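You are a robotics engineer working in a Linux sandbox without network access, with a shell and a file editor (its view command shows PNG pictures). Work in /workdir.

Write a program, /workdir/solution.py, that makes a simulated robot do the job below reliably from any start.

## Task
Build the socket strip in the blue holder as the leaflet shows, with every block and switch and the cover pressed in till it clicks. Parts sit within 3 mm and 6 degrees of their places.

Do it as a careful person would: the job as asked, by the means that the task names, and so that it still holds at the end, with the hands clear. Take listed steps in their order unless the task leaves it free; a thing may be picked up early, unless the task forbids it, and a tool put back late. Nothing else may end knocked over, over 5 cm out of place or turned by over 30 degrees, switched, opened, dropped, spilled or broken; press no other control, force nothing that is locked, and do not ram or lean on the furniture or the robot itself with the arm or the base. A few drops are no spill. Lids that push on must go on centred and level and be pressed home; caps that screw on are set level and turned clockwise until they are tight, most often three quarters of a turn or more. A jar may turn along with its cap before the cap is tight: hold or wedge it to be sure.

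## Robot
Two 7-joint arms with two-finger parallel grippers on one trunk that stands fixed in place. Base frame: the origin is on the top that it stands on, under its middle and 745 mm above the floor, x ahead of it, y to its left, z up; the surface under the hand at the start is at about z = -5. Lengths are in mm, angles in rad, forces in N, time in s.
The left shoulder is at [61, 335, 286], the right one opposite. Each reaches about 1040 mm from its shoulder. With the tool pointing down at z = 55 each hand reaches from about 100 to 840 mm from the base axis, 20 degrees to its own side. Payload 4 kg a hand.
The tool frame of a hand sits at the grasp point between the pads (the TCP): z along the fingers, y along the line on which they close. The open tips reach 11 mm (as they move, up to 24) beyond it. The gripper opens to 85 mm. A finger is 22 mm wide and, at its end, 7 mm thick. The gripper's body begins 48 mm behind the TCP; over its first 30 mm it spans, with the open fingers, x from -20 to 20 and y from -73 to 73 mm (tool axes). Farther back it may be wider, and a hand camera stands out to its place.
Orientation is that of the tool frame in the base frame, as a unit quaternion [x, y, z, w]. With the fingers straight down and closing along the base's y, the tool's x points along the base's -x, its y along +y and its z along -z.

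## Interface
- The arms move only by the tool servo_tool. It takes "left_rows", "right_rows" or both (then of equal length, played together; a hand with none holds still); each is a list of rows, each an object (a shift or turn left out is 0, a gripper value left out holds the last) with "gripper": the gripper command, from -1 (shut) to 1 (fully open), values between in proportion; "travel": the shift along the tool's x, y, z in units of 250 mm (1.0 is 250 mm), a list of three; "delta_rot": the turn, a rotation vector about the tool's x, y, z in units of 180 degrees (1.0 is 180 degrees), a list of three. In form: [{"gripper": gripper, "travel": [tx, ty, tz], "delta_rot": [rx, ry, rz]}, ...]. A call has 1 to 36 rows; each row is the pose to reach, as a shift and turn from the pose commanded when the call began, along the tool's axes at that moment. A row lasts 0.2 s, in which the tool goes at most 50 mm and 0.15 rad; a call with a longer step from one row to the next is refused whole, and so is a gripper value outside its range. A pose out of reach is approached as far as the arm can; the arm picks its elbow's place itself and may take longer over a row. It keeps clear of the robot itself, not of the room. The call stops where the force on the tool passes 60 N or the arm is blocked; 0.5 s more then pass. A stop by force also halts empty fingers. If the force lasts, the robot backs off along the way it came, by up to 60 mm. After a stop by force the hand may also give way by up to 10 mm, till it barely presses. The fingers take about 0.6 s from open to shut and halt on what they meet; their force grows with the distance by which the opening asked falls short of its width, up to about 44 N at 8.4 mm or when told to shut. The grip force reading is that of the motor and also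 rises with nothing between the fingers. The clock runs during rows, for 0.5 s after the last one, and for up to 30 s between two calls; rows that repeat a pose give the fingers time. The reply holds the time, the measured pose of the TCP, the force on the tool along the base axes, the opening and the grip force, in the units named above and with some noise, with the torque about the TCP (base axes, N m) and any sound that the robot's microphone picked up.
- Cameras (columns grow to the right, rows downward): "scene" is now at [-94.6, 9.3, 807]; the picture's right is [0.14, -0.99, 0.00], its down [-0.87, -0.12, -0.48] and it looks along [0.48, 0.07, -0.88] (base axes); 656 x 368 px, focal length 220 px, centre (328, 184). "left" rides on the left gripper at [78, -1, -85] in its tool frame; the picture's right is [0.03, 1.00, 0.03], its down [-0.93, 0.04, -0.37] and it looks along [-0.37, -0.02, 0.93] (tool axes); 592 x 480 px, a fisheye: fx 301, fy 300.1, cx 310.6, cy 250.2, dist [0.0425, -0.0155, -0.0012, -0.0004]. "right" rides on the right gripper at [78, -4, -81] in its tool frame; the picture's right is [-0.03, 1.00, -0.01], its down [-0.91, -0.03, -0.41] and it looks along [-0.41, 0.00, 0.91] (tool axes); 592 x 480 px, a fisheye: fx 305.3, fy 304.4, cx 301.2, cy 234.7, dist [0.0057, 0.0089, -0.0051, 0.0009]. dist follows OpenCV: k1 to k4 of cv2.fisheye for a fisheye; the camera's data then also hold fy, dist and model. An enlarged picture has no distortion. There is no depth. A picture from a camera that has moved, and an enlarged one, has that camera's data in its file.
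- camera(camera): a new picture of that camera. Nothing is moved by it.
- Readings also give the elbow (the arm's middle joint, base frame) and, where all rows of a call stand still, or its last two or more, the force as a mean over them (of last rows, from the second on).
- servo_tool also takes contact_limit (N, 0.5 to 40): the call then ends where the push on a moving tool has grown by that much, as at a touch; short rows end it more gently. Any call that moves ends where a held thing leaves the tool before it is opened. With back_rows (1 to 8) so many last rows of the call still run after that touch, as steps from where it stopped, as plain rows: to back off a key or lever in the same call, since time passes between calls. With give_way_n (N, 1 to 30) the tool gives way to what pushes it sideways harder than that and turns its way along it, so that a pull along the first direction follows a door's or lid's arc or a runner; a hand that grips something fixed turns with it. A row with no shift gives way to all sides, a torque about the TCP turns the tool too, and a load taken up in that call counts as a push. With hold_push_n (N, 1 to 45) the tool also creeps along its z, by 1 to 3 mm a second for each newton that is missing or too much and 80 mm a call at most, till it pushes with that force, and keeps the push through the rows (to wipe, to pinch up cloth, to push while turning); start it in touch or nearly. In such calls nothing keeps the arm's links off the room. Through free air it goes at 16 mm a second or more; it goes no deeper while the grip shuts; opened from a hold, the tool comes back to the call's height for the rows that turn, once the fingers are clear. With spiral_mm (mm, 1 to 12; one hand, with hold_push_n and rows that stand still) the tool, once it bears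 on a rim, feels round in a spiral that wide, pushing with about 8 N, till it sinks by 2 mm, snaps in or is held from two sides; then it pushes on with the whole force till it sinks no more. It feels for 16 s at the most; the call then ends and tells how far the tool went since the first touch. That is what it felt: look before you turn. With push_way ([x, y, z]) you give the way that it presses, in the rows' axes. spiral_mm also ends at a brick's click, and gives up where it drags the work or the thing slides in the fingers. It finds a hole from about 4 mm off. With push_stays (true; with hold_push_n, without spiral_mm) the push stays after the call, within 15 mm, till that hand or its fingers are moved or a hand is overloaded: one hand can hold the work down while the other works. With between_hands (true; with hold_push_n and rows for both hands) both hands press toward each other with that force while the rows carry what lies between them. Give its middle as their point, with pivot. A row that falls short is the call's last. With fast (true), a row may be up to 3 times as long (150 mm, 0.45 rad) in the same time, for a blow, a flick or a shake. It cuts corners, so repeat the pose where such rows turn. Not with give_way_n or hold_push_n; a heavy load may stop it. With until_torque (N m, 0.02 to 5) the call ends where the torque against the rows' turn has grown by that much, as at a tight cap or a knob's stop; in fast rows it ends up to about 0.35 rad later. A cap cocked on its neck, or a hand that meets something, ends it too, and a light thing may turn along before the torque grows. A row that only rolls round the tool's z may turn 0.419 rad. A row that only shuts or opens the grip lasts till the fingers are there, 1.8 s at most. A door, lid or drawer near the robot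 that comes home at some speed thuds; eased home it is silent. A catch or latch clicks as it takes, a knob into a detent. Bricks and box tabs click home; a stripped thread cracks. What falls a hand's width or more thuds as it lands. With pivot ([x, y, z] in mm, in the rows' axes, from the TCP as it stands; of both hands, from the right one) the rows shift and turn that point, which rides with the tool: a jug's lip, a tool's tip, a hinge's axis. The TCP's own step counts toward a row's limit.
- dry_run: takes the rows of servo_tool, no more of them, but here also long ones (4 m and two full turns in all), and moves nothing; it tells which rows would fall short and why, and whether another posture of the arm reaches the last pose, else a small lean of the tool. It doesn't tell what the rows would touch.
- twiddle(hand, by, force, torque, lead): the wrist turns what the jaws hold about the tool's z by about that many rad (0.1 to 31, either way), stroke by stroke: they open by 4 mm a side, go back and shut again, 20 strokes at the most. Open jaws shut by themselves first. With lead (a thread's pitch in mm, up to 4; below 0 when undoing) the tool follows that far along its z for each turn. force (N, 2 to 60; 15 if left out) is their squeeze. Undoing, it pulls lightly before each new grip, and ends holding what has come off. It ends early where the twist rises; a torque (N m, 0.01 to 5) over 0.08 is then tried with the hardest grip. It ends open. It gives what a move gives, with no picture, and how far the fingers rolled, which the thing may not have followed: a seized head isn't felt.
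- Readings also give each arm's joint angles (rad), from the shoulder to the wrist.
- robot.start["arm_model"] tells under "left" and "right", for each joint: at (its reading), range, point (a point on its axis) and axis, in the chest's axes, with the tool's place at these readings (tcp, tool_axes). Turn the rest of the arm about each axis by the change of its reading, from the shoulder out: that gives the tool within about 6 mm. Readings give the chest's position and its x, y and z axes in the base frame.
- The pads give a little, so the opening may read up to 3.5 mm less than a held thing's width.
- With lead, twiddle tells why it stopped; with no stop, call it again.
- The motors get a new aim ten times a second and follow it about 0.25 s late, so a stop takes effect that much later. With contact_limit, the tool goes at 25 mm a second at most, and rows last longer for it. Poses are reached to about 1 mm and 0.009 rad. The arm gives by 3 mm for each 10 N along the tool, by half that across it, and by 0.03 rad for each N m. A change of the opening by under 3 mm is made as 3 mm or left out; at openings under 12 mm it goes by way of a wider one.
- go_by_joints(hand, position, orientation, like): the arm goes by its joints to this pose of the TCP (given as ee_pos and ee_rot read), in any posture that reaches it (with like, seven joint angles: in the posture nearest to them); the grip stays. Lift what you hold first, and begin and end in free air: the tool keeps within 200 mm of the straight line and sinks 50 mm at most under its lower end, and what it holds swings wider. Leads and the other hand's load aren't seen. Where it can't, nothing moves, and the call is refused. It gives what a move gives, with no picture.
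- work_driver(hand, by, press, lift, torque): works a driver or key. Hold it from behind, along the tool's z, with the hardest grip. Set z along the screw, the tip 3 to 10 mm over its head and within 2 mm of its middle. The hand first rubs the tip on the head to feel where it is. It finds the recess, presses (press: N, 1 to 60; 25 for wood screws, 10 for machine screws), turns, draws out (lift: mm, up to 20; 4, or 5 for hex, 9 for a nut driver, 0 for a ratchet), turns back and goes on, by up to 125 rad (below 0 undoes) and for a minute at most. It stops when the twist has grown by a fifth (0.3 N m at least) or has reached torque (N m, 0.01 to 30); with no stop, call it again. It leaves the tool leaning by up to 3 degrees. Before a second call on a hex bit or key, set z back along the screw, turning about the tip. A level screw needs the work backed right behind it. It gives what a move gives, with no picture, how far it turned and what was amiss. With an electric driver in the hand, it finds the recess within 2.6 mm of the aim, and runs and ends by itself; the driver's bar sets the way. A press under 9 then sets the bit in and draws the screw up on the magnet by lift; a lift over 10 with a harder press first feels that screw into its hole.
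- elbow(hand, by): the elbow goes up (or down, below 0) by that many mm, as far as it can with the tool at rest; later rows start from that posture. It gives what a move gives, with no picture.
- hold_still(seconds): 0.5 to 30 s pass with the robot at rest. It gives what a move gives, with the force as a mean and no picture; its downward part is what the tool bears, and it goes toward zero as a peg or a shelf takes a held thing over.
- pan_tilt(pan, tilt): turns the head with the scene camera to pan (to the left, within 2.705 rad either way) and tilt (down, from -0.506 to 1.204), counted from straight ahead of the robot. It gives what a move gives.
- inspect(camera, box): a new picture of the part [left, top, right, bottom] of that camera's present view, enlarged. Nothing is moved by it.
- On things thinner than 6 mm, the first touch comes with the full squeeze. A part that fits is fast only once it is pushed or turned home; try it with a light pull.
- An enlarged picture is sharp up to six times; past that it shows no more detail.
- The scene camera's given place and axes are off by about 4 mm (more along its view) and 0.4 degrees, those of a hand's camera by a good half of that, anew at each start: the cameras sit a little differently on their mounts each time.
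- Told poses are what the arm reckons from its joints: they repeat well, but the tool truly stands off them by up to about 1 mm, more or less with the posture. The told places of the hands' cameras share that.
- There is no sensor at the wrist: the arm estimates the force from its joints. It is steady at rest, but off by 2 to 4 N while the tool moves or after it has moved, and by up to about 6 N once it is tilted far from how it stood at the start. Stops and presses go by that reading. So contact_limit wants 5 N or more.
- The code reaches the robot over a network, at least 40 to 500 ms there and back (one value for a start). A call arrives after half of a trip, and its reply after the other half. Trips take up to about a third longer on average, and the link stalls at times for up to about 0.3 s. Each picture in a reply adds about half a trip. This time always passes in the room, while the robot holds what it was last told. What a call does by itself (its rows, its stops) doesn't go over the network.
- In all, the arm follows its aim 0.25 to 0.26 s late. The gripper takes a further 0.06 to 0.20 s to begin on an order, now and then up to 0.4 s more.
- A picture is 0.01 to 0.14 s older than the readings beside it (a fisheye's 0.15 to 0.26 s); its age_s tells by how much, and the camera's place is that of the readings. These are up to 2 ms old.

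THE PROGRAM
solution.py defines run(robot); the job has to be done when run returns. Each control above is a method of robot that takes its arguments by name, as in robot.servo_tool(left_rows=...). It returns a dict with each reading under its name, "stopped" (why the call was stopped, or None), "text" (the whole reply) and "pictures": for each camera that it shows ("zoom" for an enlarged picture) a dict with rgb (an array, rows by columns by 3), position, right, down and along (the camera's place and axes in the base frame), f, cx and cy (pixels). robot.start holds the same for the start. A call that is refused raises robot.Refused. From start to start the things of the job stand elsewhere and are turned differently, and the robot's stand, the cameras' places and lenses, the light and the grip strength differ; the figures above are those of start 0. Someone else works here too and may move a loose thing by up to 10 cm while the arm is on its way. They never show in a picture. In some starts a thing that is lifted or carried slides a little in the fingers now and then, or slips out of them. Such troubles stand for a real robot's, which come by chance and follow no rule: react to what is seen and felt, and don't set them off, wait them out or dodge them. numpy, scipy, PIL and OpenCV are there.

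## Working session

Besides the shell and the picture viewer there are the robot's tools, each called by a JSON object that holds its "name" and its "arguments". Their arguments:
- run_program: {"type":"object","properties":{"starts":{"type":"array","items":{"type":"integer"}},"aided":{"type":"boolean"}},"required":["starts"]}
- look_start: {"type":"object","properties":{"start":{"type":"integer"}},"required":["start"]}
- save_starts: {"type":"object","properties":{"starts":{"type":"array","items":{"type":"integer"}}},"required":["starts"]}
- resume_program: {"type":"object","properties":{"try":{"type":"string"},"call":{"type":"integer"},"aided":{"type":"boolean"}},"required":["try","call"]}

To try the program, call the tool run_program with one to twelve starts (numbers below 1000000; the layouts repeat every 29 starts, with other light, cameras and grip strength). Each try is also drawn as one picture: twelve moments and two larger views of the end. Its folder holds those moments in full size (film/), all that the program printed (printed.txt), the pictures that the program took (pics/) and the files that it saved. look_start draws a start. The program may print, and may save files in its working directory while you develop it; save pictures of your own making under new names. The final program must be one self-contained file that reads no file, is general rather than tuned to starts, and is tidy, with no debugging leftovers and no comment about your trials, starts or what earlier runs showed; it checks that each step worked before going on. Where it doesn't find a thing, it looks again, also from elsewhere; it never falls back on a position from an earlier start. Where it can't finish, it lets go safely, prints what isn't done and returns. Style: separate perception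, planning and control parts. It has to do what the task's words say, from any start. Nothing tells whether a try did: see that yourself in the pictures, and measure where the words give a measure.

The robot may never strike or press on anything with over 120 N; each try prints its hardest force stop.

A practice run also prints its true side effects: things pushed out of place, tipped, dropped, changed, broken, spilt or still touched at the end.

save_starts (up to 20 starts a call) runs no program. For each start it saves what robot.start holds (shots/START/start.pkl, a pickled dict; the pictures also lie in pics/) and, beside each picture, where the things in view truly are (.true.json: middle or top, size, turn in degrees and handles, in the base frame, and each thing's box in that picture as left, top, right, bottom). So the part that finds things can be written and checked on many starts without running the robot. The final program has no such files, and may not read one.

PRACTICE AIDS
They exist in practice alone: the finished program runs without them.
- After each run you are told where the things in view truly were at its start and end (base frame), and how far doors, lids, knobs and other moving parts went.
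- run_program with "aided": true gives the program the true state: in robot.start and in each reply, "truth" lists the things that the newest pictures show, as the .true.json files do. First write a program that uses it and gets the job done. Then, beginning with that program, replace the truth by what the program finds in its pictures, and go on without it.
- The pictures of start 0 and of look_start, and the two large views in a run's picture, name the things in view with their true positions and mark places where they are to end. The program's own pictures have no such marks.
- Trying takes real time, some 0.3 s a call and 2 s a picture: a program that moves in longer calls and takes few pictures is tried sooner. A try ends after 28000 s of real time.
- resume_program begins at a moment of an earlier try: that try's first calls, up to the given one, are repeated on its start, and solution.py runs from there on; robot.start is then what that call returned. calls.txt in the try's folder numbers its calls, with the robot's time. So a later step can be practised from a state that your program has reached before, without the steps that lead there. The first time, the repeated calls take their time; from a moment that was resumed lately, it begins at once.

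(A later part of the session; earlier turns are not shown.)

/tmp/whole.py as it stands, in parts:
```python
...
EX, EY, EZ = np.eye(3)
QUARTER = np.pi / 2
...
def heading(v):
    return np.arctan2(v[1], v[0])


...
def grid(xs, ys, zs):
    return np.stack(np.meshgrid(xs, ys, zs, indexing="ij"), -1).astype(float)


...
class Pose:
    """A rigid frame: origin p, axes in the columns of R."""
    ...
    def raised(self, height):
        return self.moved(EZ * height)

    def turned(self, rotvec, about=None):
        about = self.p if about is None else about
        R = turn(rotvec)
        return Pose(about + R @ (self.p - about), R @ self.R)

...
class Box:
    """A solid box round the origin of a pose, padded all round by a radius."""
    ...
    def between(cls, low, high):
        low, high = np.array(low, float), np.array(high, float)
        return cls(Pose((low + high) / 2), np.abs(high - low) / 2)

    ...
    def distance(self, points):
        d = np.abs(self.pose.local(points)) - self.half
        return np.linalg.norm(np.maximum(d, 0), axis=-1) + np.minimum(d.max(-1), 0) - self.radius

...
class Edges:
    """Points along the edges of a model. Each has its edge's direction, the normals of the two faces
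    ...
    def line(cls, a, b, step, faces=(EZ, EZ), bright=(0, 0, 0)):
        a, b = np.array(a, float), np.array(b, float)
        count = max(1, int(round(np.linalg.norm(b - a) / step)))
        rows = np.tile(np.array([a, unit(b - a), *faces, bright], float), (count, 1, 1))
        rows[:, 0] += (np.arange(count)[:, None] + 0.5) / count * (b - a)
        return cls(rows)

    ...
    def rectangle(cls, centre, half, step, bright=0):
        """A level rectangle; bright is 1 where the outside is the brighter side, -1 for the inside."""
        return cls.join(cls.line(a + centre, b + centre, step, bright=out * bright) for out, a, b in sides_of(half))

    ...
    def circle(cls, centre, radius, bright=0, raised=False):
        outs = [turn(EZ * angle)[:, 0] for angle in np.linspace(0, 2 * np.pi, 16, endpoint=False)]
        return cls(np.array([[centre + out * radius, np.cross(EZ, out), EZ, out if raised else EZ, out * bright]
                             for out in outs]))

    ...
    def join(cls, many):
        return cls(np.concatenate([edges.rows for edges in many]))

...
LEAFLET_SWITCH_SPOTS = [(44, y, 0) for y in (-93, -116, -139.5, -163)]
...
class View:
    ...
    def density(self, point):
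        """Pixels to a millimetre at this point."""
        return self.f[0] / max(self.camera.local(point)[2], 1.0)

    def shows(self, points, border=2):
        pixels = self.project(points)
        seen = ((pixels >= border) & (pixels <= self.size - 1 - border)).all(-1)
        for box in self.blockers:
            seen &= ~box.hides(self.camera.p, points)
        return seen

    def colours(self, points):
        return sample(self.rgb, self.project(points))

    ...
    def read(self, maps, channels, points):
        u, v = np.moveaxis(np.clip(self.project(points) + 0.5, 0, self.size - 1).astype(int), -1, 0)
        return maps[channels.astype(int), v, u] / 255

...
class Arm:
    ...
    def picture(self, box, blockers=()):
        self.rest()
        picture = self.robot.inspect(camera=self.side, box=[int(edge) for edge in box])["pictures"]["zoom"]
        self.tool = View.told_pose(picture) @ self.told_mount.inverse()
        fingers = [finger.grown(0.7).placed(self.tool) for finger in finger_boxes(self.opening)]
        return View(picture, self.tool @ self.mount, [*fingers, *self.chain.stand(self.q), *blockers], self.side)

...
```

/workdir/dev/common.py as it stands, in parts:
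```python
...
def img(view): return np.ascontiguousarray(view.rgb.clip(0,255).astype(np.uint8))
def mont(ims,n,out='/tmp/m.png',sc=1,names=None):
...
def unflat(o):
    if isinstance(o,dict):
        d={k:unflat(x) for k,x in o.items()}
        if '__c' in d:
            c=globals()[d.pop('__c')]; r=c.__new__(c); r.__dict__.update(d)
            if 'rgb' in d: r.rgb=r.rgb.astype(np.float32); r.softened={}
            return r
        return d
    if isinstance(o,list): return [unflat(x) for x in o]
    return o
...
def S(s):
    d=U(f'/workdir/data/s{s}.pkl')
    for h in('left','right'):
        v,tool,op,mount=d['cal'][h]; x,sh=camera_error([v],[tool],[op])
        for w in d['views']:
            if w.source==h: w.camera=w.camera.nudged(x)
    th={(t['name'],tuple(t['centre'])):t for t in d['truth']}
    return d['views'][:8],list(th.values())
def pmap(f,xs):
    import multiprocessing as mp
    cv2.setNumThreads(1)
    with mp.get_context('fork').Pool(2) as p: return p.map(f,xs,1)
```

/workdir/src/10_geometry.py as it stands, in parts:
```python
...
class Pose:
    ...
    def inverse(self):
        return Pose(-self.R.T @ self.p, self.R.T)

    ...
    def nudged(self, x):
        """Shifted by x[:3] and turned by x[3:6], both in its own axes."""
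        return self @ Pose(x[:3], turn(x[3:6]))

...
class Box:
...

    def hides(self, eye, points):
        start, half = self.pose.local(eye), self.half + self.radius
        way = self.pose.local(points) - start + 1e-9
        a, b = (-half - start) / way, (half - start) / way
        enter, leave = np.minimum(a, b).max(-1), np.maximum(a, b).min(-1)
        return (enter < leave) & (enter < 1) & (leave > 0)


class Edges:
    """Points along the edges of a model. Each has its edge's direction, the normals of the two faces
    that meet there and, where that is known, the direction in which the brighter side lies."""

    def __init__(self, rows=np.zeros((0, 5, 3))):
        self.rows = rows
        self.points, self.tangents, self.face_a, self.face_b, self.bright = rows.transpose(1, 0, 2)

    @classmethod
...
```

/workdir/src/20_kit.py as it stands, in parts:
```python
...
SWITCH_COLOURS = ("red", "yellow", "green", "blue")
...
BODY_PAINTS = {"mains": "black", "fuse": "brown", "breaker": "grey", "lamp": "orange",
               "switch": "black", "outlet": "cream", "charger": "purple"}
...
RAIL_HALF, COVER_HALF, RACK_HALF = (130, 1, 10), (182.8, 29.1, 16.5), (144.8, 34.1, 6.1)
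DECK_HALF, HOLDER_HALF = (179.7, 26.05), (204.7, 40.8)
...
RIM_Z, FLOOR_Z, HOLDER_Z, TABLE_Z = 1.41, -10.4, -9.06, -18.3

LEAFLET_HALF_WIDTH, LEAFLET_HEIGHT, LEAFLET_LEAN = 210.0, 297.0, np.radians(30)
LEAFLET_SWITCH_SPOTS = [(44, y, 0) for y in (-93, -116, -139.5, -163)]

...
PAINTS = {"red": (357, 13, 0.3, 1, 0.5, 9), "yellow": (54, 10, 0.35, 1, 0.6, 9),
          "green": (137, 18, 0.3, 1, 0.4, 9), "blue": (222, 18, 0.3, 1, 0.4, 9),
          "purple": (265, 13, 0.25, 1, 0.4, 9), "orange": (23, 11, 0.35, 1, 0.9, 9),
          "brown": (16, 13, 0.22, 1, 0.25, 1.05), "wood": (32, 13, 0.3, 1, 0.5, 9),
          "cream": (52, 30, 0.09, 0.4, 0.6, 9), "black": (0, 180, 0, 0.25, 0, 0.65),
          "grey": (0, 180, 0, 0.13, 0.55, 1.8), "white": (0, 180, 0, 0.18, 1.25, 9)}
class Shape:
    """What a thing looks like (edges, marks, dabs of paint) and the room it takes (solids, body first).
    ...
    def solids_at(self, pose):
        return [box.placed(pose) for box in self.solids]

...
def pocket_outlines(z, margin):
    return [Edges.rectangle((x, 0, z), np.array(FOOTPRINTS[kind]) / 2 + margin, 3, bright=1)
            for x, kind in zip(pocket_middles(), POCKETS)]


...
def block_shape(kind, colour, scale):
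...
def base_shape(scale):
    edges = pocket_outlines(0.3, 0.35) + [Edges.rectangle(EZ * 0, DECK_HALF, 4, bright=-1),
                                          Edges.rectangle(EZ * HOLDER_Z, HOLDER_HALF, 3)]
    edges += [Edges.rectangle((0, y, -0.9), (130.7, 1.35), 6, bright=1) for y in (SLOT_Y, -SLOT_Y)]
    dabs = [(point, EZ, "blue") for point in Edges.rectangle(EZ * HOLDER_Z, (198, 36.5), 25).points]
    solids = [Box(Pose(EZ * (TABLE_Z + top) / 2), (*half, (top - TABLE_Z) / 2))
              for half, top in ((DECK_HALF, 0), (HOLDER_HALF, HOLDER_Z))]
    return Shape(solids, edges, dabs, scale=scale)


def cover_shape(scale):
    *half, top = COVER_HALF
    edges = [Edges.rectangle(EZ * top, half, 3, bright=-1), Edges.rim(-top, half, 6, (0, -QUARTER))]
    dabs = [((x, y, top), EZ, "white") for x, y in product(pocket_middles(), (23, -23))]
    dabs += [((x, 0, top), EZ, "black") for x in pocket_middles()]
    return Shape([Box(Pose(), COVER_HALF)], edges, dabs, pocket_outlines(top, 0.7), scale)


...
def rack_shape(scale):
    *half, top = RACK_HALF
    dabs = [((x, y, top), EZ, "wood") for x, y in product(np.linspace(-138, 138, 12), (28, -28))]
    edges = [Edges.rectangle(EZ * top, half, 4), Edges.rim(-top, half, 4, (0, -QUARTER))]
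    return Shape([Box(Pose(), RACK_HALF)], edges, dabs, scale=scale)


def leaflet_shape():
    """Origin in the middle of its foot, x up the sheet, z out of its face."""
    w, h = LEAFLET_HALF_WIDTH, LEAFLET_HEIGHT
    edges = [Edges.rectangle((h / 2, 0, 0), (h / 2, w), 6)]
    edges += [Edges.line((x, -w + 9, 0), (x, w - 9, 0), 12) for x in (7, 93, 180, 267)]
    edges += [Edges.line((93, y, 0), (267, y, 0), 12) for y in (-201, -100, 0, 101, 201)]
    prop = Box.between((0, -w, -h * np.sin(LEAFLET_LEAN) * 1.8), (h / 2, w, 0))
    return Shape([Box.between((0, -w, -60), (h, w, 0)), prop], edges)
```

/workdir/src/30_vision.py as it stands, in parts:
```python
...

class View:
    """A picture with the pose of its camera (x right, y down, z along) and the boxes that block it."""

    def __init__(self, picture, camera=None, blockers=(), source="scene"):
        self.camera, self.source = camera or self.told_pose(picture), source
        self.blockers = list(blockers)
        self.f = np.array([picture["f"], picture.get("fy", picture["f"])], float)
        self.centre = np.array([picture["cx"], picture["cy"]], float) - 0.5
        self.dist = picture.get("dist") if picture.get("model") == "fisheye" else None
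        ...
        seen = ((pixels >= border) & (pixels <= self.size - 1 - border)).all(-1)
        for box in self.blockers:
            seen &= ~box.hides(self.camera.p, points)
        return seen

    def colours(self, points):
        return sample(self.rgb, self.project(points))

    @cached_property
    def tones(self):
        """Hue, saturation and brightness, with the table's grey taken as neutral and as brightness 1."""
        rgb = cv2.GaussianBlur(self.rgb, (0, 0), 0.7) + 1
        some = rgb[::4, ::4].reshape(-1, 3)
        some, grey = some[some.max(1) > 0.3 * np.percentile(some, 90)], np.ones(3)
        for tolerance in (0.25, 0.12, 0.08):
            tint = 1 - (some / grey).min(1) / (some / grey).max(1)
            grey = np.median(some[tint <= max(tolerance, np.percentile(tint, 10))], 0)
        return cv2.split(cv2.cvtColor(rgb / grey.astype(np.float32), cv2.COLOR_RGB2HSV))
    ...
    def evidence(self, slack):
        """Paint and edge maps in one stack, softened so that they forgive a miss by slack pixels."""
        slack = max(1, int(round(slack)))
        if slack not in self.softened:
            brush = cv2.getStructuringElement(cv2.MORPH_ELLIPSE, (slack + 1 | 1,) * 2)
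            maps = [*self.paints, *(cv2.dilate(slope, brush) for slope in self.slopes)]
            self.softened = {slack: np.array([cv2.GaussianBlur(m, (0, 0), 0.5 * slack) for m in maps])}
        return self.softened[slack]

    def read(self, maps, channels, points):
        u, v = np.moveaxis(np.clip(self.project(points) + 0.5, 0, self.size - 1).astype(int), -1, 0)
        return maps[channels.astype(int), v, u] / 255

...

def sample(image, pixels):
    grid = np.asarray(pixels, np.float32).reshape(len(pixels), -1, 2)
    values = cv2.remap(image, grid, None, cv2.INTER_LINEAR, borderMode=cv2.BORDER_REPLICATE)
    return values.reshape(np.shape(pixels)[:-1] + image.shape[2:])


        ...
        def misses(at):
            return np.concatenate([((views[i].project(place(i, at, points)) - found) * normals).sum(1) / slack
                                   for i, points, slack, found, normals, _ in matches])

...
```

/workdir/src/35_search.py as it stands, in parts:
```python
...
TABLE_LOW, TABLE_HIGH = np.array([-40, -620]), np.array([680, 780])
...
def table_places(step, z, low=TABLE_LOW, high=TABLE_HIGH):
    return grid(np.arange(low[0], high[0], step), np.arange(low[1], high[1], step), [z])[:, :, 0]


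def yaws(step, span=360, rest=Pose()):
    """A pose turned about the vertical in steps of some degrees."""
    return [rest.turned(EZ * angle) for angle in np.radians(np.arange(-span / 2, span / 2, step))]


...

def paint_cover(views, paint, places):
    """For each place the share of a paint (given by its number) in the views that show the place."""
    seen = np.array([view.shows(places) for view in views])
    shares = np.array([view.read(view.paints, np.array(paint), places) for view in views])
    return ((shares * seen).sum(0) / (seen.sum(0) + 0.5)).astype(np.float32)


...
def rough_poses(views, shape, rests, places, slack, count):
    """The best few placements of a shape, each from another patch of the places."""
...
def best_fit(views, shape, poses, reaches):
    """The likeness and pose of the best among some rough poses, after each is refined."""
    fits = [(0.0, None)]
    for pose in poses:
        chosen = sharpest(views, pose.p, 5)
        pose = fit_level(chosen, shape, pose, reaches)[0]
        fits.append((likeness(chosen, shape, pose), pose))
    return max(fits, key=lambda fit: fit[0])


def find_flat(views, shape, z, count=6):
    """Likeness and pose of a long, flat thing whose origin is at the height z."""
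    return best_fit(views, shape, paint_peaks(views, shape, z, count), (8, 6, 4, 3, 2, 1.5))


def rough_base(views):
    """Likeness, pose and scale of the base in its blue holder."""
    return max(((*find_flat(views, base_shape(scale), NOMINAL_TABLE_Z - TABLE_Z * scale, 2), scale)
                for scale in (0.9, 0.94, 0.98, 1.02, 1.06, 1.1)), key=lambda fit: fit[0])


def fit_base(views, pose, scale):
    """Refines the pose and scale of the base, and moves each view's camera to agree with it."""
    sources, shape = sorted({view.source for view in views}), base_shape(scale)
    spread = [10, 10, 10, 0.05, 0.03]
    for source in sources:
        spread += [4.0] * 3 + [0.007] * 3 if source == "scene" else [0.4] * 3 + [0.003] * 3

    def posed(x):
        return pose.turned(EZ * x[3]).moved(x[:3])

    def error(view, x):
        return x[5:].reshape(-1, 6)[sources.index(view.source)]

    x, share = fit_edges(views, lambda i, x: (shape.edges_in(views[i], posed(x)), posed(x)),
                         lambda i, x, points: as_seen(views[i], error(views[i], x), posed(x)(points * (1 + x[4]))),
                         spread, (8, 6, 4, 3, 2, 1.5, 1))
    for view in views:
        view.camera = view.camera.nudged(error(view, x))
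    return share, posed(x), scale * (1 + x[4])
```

View /tmp/m.png

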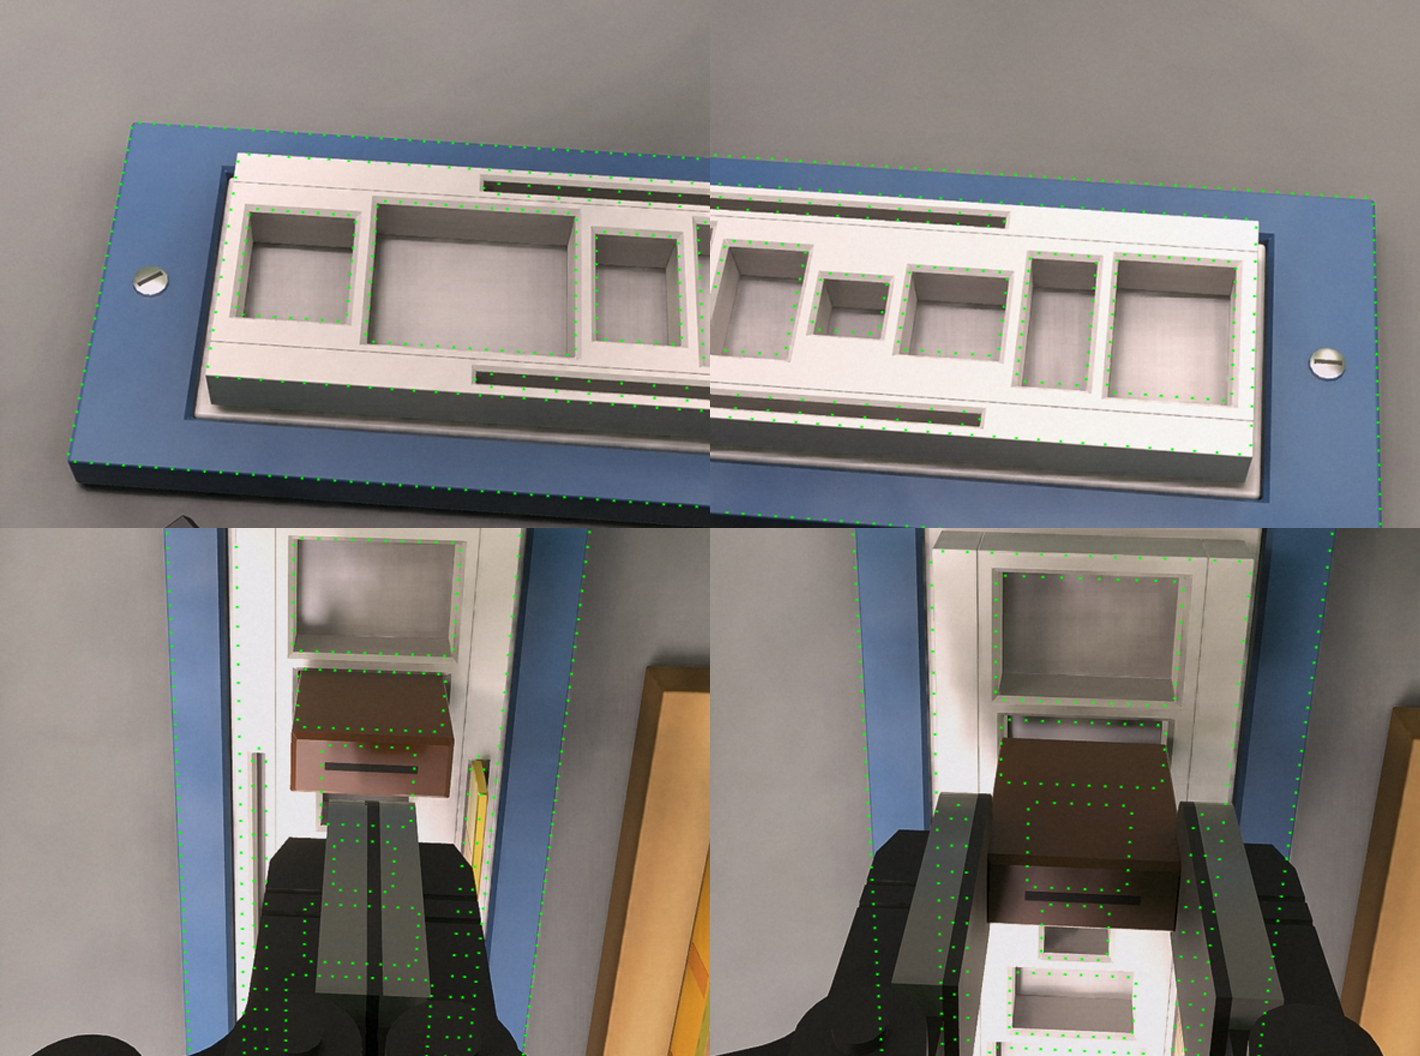

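```bash
cd /workdir && python - <<'E'
p='src/20_kit.py'; s=open(p).read()
s=s.replace("""    edges = pocket_outlines(0.3, 0.35) + [Edges.rectangle(EZ * 0, DECK_HALF, 4, bright=-1),
                                          Edges.rectangle(EZ * HOLDER_Z, HOLDER_HALF, 3)]
""","""    edges = pocket_outlines(0.3, 0.35) + pocket_outlines(RIM_Z, 1.45)
    edges += [Edges.rectangle(EZ * 0, DECK_HALF, 4, bright=-1), Edges.rectangle(EZ * HOLDER_Z, HOLDER_HALF, 2)]
""")
s=s.replace("""    return Shape([Box.between((0, -w, -60), (h, w, 0)), prop], edges)""","""    dabs = [(point, EZ, "white") for point in grid((15, 80, 170), np.linspace(-195, 195, 8), [0]).reshape(-1, 3)]
    return Shape([Box.between((0, -w, -60), (h, w, 0)), prop], edges, dabs)""")
s=s.replace("""KNOBS =""","""KEY_PAINTS = {**BODY_PAINTS, "breaker": "red"}
KNOBS =""")
open(p,'w').write(s)
p='src/35_search.py'; s=open(p).read()
s+='''def find_leaflets(views, table_z):
    """The poses of the leaflets that stand at the back of the table."""
    shape, found = leaflet_shape(), []
    rests = yaws(3, 90, Pose().turned(EY * (LEAFLET_LEAN - QUARTER)))
    for pose in rough_poses(views, shape, rests, table_places(9, table_z, (330, TABLE_LOW[1])).reshape(-1, 3), 6, 8):
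        found.append(best_fit(views, shape, [pose], (12, 8, 5, 3, 2)))
    return found


def block_rests(shape):
    """Every way in which a block can rest on the table at the origin, in steps of 15 degrees."""
    faces = [(Pose(), 180), (Pose().turned(EY * QUARTER), 360), (Pose().turned(EX * QUARTER), 360)]
    if shape.half[0] == shape.half[1]:
        faces.pop()
    return [rest for face, span in faces for rest in yaws(15, span, face.raised(np.abs(face.R[2]) @ shape.half))]


def block_sightings(views, shape, paint, table_z, taken, count):
    """Likeness and pose for the places that look most like a block, outside the boxes that are taken."""
    places = table_places(4, table_z)
    cover = paint_cover(views, list(PAINTS).index(paint), places + EZ * shape.half.min())
    near = cv2.dilate(cover, cv2.getStructuringElement(cv2.MORPH_ELLIPSE, (11, 11)))
    places = places[near > 0.2]
    for box in taken:
        places = places[box.distance(places + 3 * EZ) > 3]
    poses = rough_poses(views, shape, block_rests(shape), places, 3, count)
    return [best_fit(views, shape, [pose], (4, 3, 2, 1.5)) for pose in poses]


'''
open(p,'w').write(s)
E
cat > dev/stage1.py <<'E'
exec(open('/workdir/dev/common.py').read())
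def f(s):
    views,tr=S(s)
    l,pose,sc=rough_base(views)
    sh,p2,s2=fit_base(views,pose,sc); tz=p2.p[2]+TABLE_Z*s2+1
    lc,pc=find_flat(views,cover_shape(s2),tz+COVER_HALF[2]*s2); lr,pr=find_flat(views,rack_shape(s2),tz+RACK_HALF[2]*s2)
    t=time.time(); fl=find_leaflets(views,tz); print(s,round(time.time()-t,1),[(round(l,2),*p.p[:2].astype(int).tolist(),int(np.degrees(heading(p.R[:,0])))) for l,p in sorted([(float(l),p) for l,p in fl],key=lambda a:-a[0])[:5]],flush=True)
    pickle.dump(([v.camera for v in views],p2,s2,tz,pc,pr,fl),open(f'/tmp/st{s}.pkl','wb'))
pmap(f,range(12))
E
python dev/stage1.py
```

```text
1 4.9 [(0.72, 457, 256, 14), (0.59, 486, 145, 14), (0.56, 470, 207, 14), (0.53, 445, 298, 14), (0.48, 490, 237, 20)]
0 4.9 [(0.84, 542, 215, -6), (0.83, 541, 207, -6), (0.6, 549, 279, -6), (0.45, 562, 219, -14), (0.44, 563, 200, 2)]
3 4.2 [(0.91, 541, 183, -4), (0.74, 546, 242, -4), (0.69, 549, 281, -4), (0.66, 538, 135, -4), (0.64, 654, 265, -4)]
2 5.0 [(0.63, 523, 157, -4), (0.44, 527, 218, -4), (0.4, 518, 102, -4), (0.35, 514, 51, -4), (0.31, 619, 115, -6)]
4 4.6 [(0.83, 489, 120, -2), (0.81, 488, 120, -2), (0.63, 489, 141, -2), (0.6, 643, 268, -12), (0.57, 486, 64, -2)]
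5 4.4 [(0.9, 536, -83, 0), (0.85, 536, -71, 0), (0.65, 536, -145, 0), (0.62, 536, 18, 0), (0.57, 646, -96, 0)]
6 3.9 [(0.74, 467, 79, 7), (0.5, 459, 142, 7), (0.36, 509, 88, -5), (0.33, 666, 1, 23), (0.3, 648, -135, 11)]
7 4.8 [(0.84, 531, 4, -4), (0.81, 531, 0, -4), (0.55, 637, -13, -5), (0.54, 635, 9, -5), (0.42, 628, -74, -4)]
8 5.1 [(0.77, 506, 87, -6), (0.53, 500, 36, -6), (0.51, 512, 148, -6), (0.36, 599, 64, -27), (0.33, 644, 133, -20)]
9 4.9 [(0.74, 538, 34, 1), (0.54, 539, -9, 1), (0.47, 541, -75, 1), (0.39, 645, 20, 0), (0.39, 588, 21, 1)]
10 4.7 [(0.84, 526, 111, -3), (0.61, 524, 64, -3), (0.6, 529, 145, -3), (0.5, 671, 144, -15), (0.47, 580, 89, -2)]
11 4.3 [(0.74, 539, -21, -5), (0.56, 647, 20, -6), (0.5, 534, -77, -5), (0.45, 630, 122, -19), (0.36, 581, -25, -19)]
```

```bash
cd /workdir && cat >> dev/common.py <<'E'
def S1(s):
    views,tr=S(s); cams,*r=pickle.load(open(f'/tmp/st{s}.pkl','rb'))
    for v,c in zip(views,cams): v.camera=c
    return views,tr,*r
E
cat > /tmp/a.py <<'E'
exec(open('/workdir/dev/common.py').read())
ims=[]
for s in range(12):
    views,tr,base,sc,tz,pc,pr,fl=S1(s); P=max(fl,key=lambda a:a[0])[1]
    pts=P(grid(np.arange(200,-15,-1.),np.arange(240,-240,-1.),[0])[:,:,0]); v=max(views,key=lambda v:v.shows(pts[::10,::10]).mean()*v.density(P.p))
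    im=np.ascontiguousarray((v.colours(pts)*v.shows(pts)[...,None]).astype(np.uint8))
    for x,y,z in leaflet_shape().edges.points: cv2.circle(im,(int(240-y),int(200-x)),1,(0,255,0),-1)
    for x,y,z in LEAFLET_SWITCH_SPOTS: cv2.circle(im,(int(240-y),int(200-x)+14),1,(255,0,255),-1)
    ims.append(im)
mont(ims,3,names=range(12))
E
python /tmp/a.py
```

```text
(no output)
```

View /tmp/m.png

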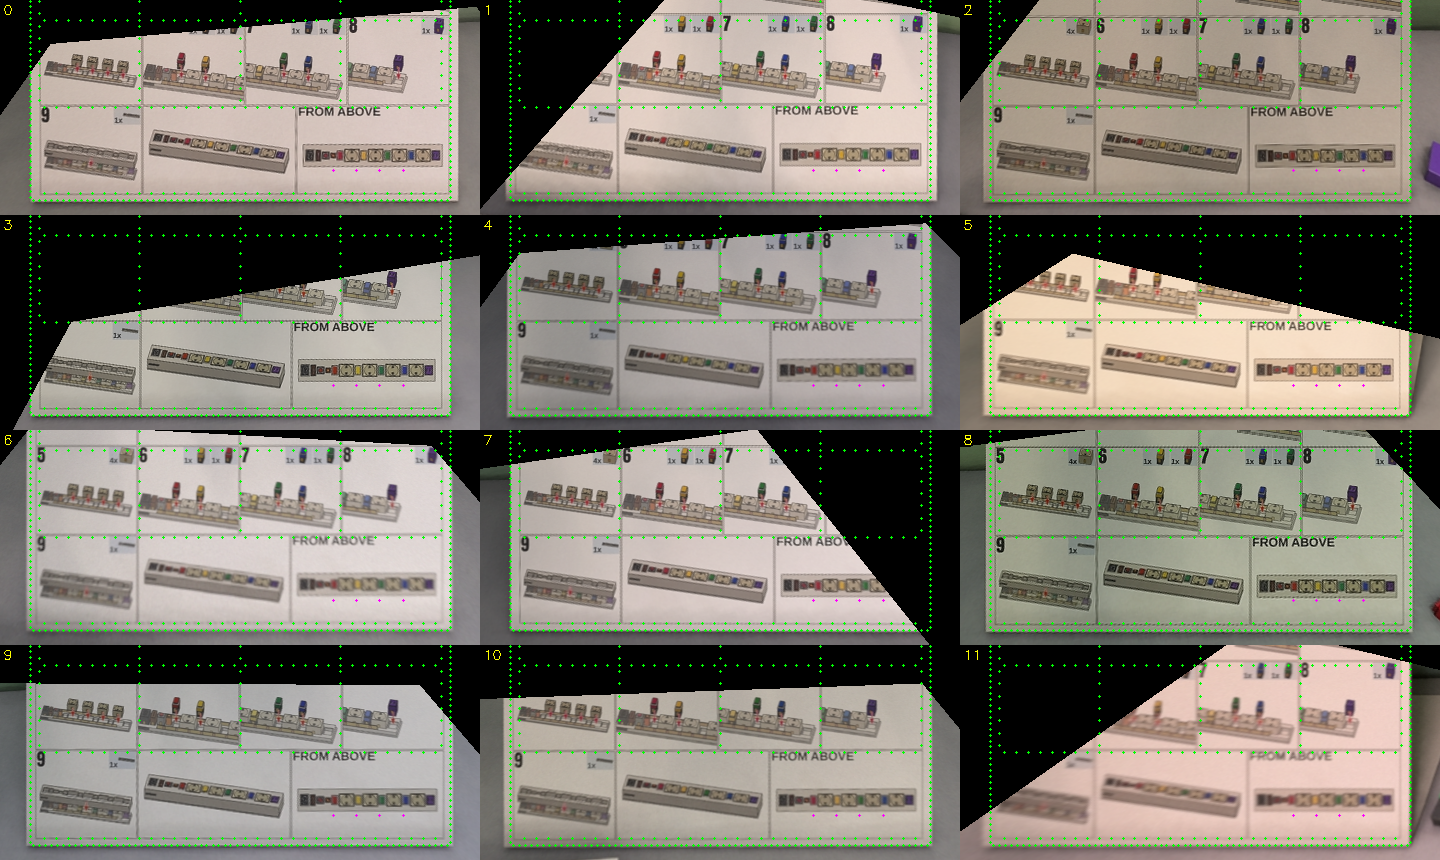

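```bash
cd /workdir && python - <<'E'
p='src/20_kit.py'; s=open(p).read()
s=s.replace("210.0, 297.0, np.radians(30)","213.5, 302.0, np.radians(30)").replace("[(44, y, 0) for y in (-93, -116, -139.5, -163)]","[(45, y, 0) for y in (-95, -118, -141.5, -165)]")
s=s.replace("for x in (7, 93, 180, 267)]","for x in (7, 95, 183.5, 272)]").replace("""    edges += [Edges.line((93, y, 0), (267, y, 0), 12) for y in (-201, -100, 0, 101, 201)]""","""    edges += [Edges.line((95, y, 0), (272, y, 0), 8) for y in (-204.5, -102, 0, 102, 204.5)]
    edges += [Edges.line((7, y, 0), (95, y, 0), 8) for y in (-204.5, -51, 102, 204.5)]""")
open(p,'w').write(s)
E
python dev/stage1.py | cut -c1-100
cat > dev/stage2.py <<'E'
exec(open('/workdir/dev/common.py').read())
KINDS=[(k,None) for k in ('mains','fuse','breaker','lamp','outlet','charger')]+[('switch',c) for c in SWITCH_COLOURS]
def f(s):
    views,tr,base,sc,tz,pc,pr,fl=S1(s); P=max(fl,key=lambda a:a[0])[1]; t=time.time()
    taken=base_shape(sc).solids_at(base)+cover_shape(sc).solids_at(pc)+rack_shape(sc).solids_at(pr)+leaflet_shape().solids_at(P)
    for v in views: v.blockers+=taken
    out=[]
    for k,c in KINDS:
        r=block_sightings(views,block_shape(k,c,sc),c or KEY_PAINTS[k],tz,taken,16 if k=='outlet' else 6)
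        T=np.array([t['centre'] for t in tr if (c or k)+' ' in t['name']+' '])
        good=[max([l for l,p in r if np.linalg.norm(p.p-x)<7]+[0]) for x in T]; bad=max([(l,np.linalg.norm(p.p-T,axis=1).min()) for l,p in r if np.linalg.norm(p.p-T,axis=1).min()>=7]+[(0,0)])
        out.append(f'{(c or k)[:3]} {min(good):.2f}/{bad[0]:.2f}'+('!%d'%bad[1] if bad[0]>min(good)-.1 else ''))
    print(s,round(time.time()-t),' '.join(out),flush=True)
pmap(f,range(12))
E
python dev/stage2.py
```

```text
1 4.9 [(0.79, 457, 252, 14), (0.62, 565, -604, 11), (0.58, 486, 145, 14), (0.52, 492, 251, 14), (0.5
0 4.9 [(0.84, 541, 209, -5), (0.82, 541, 211, -6), (0.53, 548, 277, -6), (0.44, 562, 199, 2), (0.44,
3 4.5 [(0.82, 542, 182, -4), (0.67, 655, 269, -4), (0.64, 550, 296, -4), (0.64, 655, 279, -4), (0.61
2 5.4 [(0.63, 522, 161, -4), (0.42, 526, 216, -4), (0.38, 518, 110, -4), (0.33, 513, 51, -4), (0.28,
4 4.8 [(0.82, 489, 119, -2), (0.8, 488, 123, -2), (0.62, 489, 138, -2), (0.53, 486, 61, -2), (0.48, 
5 4.6 [(0.83, 536, -81, 0), (0.75, 536, -72, 0), (0.56, 536, -143, 0), (0.54, 535, 3, 0), (0.5, 645,
6 4.4 [(0.8, 466, 79, 7), (0.36, 564, 106, -1), (0.34, 645, -139, 10), (0.33, 516, 88, -3), (0.33, 6
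7 5.3 [(0.88, 530, 3, -4), (0.85, 530, 0, -4), (0.53, 580, 21, -8), (0.5, 637, -7, -5), (0.4, 589, -
8 5.3 [(0.76, 506, 90, -6), (0.49, 512, 146, -5), (0.33, 645, 137, -21), (0.3, 511, 63, 5), (0.3, 62
9 5.2 [(0.73, 538, 36, 1), (0.5, 539, -19, 1), (0.42, 540, -68, 1), (0.35, 563, 21, 11), (0.34, 644,
10 4.9 [(0.84, 526, 111, -3), (0.53, 523, 62, -3), (0.52, 528, 143, -3), (0.48, 671, 146, -15), (0.4
11 4.5 [(0.76, 539, -19, -5), (0.51, 646, 9, -6), (0.46, 534, -71, -5), (0.42, 649, 181, -18), (0.37multiprocessing.pool.RemoteTraceback: 
"""
Traceback (most recent call last):
  File "/workdir/dev/stage2.py", line 11, in f
    good=[max([l for l,p in r if np.linalg.norm(p.p-x)<7]+[0]) for x in T]; bad=max([(l,np.linalg.norm(p.p-T,axis=1).min()) for l,p in r if np.linalg.norm(p.p-T,axis=1).min()>=7]+[(0,0)])
                                                ^^^
AttributeError: 'NoneType' object has no attribute 'p'
"""

The above exception was the direct cause of the following exception:

Traceback (most recent call last):
  File "/workdir/dev/stage2.py", line 14, in <module>
    pmap(f,range(12))
    ~~~~^^^^^^^^^^^^^
  File "<string>", line 61, in pmap
AttributeError: 'NoneType' object has no attribute 'p'
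```

```bash
cd /workdir && sed -i 's/    fits = \[(0.0, None)\]/    fits = [(-1.0, None)]/' src/35_search.py && python dev/stage2.py
```

```text
0 57 mai 0.92/0.68 fus 0.92/0.62 bre 0.79/0.79!730 lam 0.84/0.68 out 0.00/0.51!532 cha 0.87/0.35 red 0.93/0.58 yel 0.92/0.49 gre 0.80/0.38 blu 0.93/0.49
1 66 mai 0.00/0.41!420 fus 0.00/0.65!106 bre 0.82/0.79!629 lam 0.00/0.66!715 out 0.91/0.94!7 cha 0.90/0.22 red 0.91/0.65 yel 0.00/0.87!7 gre 0.00/0.88!7 blu 0.89/0.65
2 62 mai 0.80/0.37 fus 0.77/0.68!594 bre 0.76/0.76!560 lam 0.65/0.67!838 out 0.86/0.65 cha 0.94/0.21 red 0.95/0.64 yel 0.91/0.45 gre 0.94/0.33 blu 0.92/0.47
3 54 mai 0.83/0.38 fus 0.82/0.70 bre 0.87/0.82!490 lam 0.77/0.64 out 0.84/0.66 cha 0.94/0.38 red 0.91/0.63 yel 0.94/0.59 gre 0.90/0.43 blu 0.91/0.29
5 57 mai 0.75/0.47 fus 0.85/0.58 bre 0.82/0.46 lam 0.00/0.81!1027 out 0.60/0.59!365 cha 0.93/0.28 red 0.91/0.45 yel 0.75/0.50 gre 0.90/0.51 blu 0.86/0.43
4 59 mai 0.76/0.37 fus 0.00/0.61!308 bre 0.86/0.74 lam 0.00/0.61!728 out 0.85/0.62 cha 0.84/0.17 red 0.90/0.69 yel 0.87/0.35 gre 0.94/0.41 blu 0.93/0.56
6 56 mai 0.66/0.53 fus 0.66/0.63!307 bre 0.71/0.79!743 lam 0.66/0.63!290 out 0.74/0.67!423 cha 0.81/0.20 red 0.71/0.66!687 yel 0.81/0.46 gre 0.78/0.47 blu 0.70/0.61!238
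7 60 mai 0.89/0.31 fus 0.64/0.68!490 bre 0.89/0.46 lam 0.00/0.80!666 out 0.91/0.50 cha 0.84/0.23 red 0.92/0.39 yel 0.90/0.61 gre 0.94/0.35 blu 0.91/0.48
8 59 mai 0.84/0.35 fus 0.82/0.57 bre 0.75/0.50 lam 0.82/0.50 out 0.92/0.56 cha 0.87/0.18 red 0.88/0.38 yel 0.89/0.69 gre 0.93/0.36 blu 0.88/0.53
9 62 mai 0.78/0.55 fus 0.87/0.65 bre 0.74/0.54 lam 0.00/0.68!758 out 0.88/0.63 cha 0.91/0.17 red 0.91/0.63 yel 0.95/0.65 gre 0.89/0.33 blu 0.94/0.44
10 62 mai 0.89/0.37 fus 0.87/0.64 bre 0.00/0.84!736 lam 0.80/0.61 out 0.81/0.63 cha 0.89/0.21 red 0.95/0.59 yel 0.87/0.38 gre 0.93/0.57 blu 0.96/0.55
11 57 mai 0.79/0.33 fus 0.84/0.67 bre 0.78/0.53 lam 0.84/0.57 out 0.78/0.40 cha 0.88/0.31 red 0.96/0.42 yel 0.81/0.69 gre 0.86/0.39 blu 0.87/0.36
```

```bash
cd /workdir && python - <<'E'
p='src/10_geometry.py'; s=open(p).read()
a=s.index("    def hides(self, eye, points):"); b=s.index("class Edges")
s=s[:a]+'''    def entry(self, eye, ways):
        """After what multiple of each way a ray from the eye enters the box; infinite where it misses."""
        start, half = self.pose.local(eye), self.half + self.radius
        ways = ways @ self.pose.R + 1e-9
        a, b = (-half - start) / ways, (half - start) / ways
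        enter, leave = np.minimum(a, b).max(-1), np.maximum(a, b).min(-1)
        return np.where((enter < leave) & (leave > 0), enter, np.inf)

    def hides(self, eye, points):
        return self.entry(eye, points - eye) < 1


'''+s[b:]
open(p,'w').write(s)
p='src/30_vision.py'; s=open(p).read()
a=s.index("class View:"); b=s.index("    @cached_property\n    def paints")
s=s[:a]+'''class Lens:
    """A camera (x right, y down, z along) with the optics of a picture."""

    def __init__(self, picture, camera):
        self.camera = camera
        self.f = np.array([picture["f"], picture.get("fy", picture["f"])], float)
        self.centre = np.array([picture["cx"], picture["cy"]], float) - 0.5
        self.dist = picture.get("dist") if picture.get("model") == "fisheye" else None
        self.size = np.array(np.shape(picture["rgb"])[1::-1])

    @staticmethod
    def told_pose(picture):
        u, _, vt = np.linalg.svd(np.array([picture[k] for k in ("right", "down", "along")]).T)
        return Pose(picture["position"], u @ vt)

    def project(self, points):
        local = self.camera.local(points)
        if self.dist is None:
            return local[..., :2] / np.maximum(local[..., 2:], 1.0) * self.f + self.centre
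        radius = np.linalg.norm(local[..., :2], axis=-1, keepdims=True) + 1e-9
        angle = np.arctan2(radius, local[..., 2:])
        bent = angle * (1 + sum(k * np.minimum(angle, 1.3) ** (2 * i + 2) for i, k in enumerate(self.dist)))
        return local[..., :2] / radius * bent * self.f + self.centre

    def density(self, point):
        """Pixels to a millimetre at this point."""
        return self.f[0] / max(self.camera.local(point)[2], 1.0)


class View(Lens):
    """An undistorted picture from a hand's camera, with the depths at which known boxes block it."""

    def __init__(self, picture, side, tool, mount):
        super().__init__(picture, tool @ mount)
        self.side, self.tool = side, tool
        self.rgb = np.asarray(picture["rgb"], np.float32)
        self.depths = np.full(self.size[::-1] // 2 + 1, np.inf, np.float32)
        self.softened = {}

    def block(self, boxes):
        for box in boxes:
            corners = box.corners()
            if self.camera.local(corners)[:, 2].max() < 1:
                continue
            cells = np.clip(self.project(corners) / 2, 0, self.size // 2).astype(int)
            (left, top), (right, bottom) = cells.min(0), cells.max(0) + 1
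            rays = (grid(range(left, right), range(top, bottom), [0.5])[:, :, 0] * 2 - [*self.centre, 0]) / [*self.f, 1]
            patch = self.depths[top:bottom, left:right]
            np.minimum(patch, box.entry(self.camera.p, rays @ self.camera.R.T).T, out=patch)
        return self

    def shows(self, points, border=2):
        pixels, depths = self.project(points), (points - self.camera.p) @ self.camera.R[:, 2]
        u, v = np.moveaxis(np.clip(pixels / 2 + 0.5, 0, self.size // 2).astype(int), -1, 0)
        return ((pixels >= border) & (pixels <= self.size - 1 - border)).all(-1) & (depths < self.depths[v, u])

    def colours(self, points):
        return sample(self.rgb, self.project(points))

    @cached_property
    def tones(self):
        """Hue, saturation and brightness, with the table's grey nearby taken as neutral and as brightness 1."""
        rgb = cv2.GaussianBlur(self.rgb, (0, 0), 0.7) + 1
        few = rgb[::4, ::4]
        lit, grey = few.max(-1) > 0.3 * np.percentile(few, 90), np.ones(3)
        for tolerance in (0.25, 0.12, 0.1):
            tint = 1 - (few / grey).min(-1) / (few / grey).max(-1)
            neutral = lit & (tint <= max(tolerance, np.percentile(tint[lit], 10)))
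            grey = np.median(few[neutral], 0)
        overall = grey
        for tolerance in (0.45, 0.25):
            weight = (neutral & (np.abs(np.log((few / grey).mean(-1))) < tolerance))[..., None] * np.ones(3)
            grey = ((cv2.GaussianBlur(few * weight, (0, 0), 12) + 0.02 * overall)
                    / (cv2.GaussianBlur(weight, (0, 0), 12) + 0.02))
        return cv2.split(cv2.cvtColor(rgb / cv2.resize(grey.astype(np.float32), self.size), cv2.COLOR_RGB2HSV))

    @cached_property
    def bare(self):
        """A stack of one map that is 255 where the bare table shows."""
        _, saturation, brightness = self.tones
        fine, coarse = (cv2.GaussianBlur(brightness, (0, 0), sigma) for sigma in (1, 3))
        plain = (cv2.GaussianBlur(saturation, (0, 0), 1) < 0.15) & (fine > 0.5) & (fine < 1.35)
        plain &= np.abs(fine - coarse) < 0.05
        return cv2.morphologyEx(plain * np.uint8(255), cv2.MORPH_OPEN, disc(3))[None]

'''+s[b:]
s=s.replace("""            brush = cv2.getStructuringElement(cv2.MORPH_ELLIPSE, (slack + 1 | 1,) * 2)
            maps = [*self.paints, *(cv2.dilate(slope, brush) for slope in self.slopes)]""","""            maps = [*self.paints, *(cv2.dilate(slope, disc((slack + 1) // 2)) for slope in self.slopes)]""")
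s=s.replace("""def sample(image, pixels):""","""def disc(radius):
    return cv2.getStructuringElement(cv2.MORPH_ELLIPSE, (2 * radius + 1,) * 2)


def sample(image, pixels):""")
s=s.replace("maps[channels.astype(int), v, u]","maps[np.asarray(channels, int), v, u]")
open(p,'w').write(s)
p='src/35_search.py'; s=open(p).read()
s=s.replace('view.source','view.side').replace("np.array(paint), places","paint, places")
open(p,'w').write(s)
p='dev/common.py'; s=open(p).read()
s=s.replace("r.softened={}\n","""r.softened={}
            if 'blockers' in d:
                r.side=r.source; r.depths=np.full(r.size[::-1]//2+1,np.inf,np.float32)
""").replace("if w.source==h: w.camera=w.camera.nudged(x)","if w.source==h: w.tool=w.camera@mount.inverse(); w.camera=w.camera.nudged(x); w.block(w.blockers)")
open(p,'w').write(s)
E
sed -i 's/for v in views: v.blockers+=taken/for v in views: v.block(taken)/' dev/stage2.py
cat > /tmp/a.py <<'E'
exec(open('/workdir/dev/common.py').read())
def f(s):
    views,tr=S(s); ims=[]
    for v in (views[0],views[2]):
        im=img(v); m=v.bare[0]>0; im[m]=im[m]*[.6,.9,1]; ims.append(im[:520])
    return ims
mont(sum(pmap(f,[0,2,4,5,6,11]),[]),4,sc=.62)
E
python /tmp/a.py
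```

```text
(no output)
```

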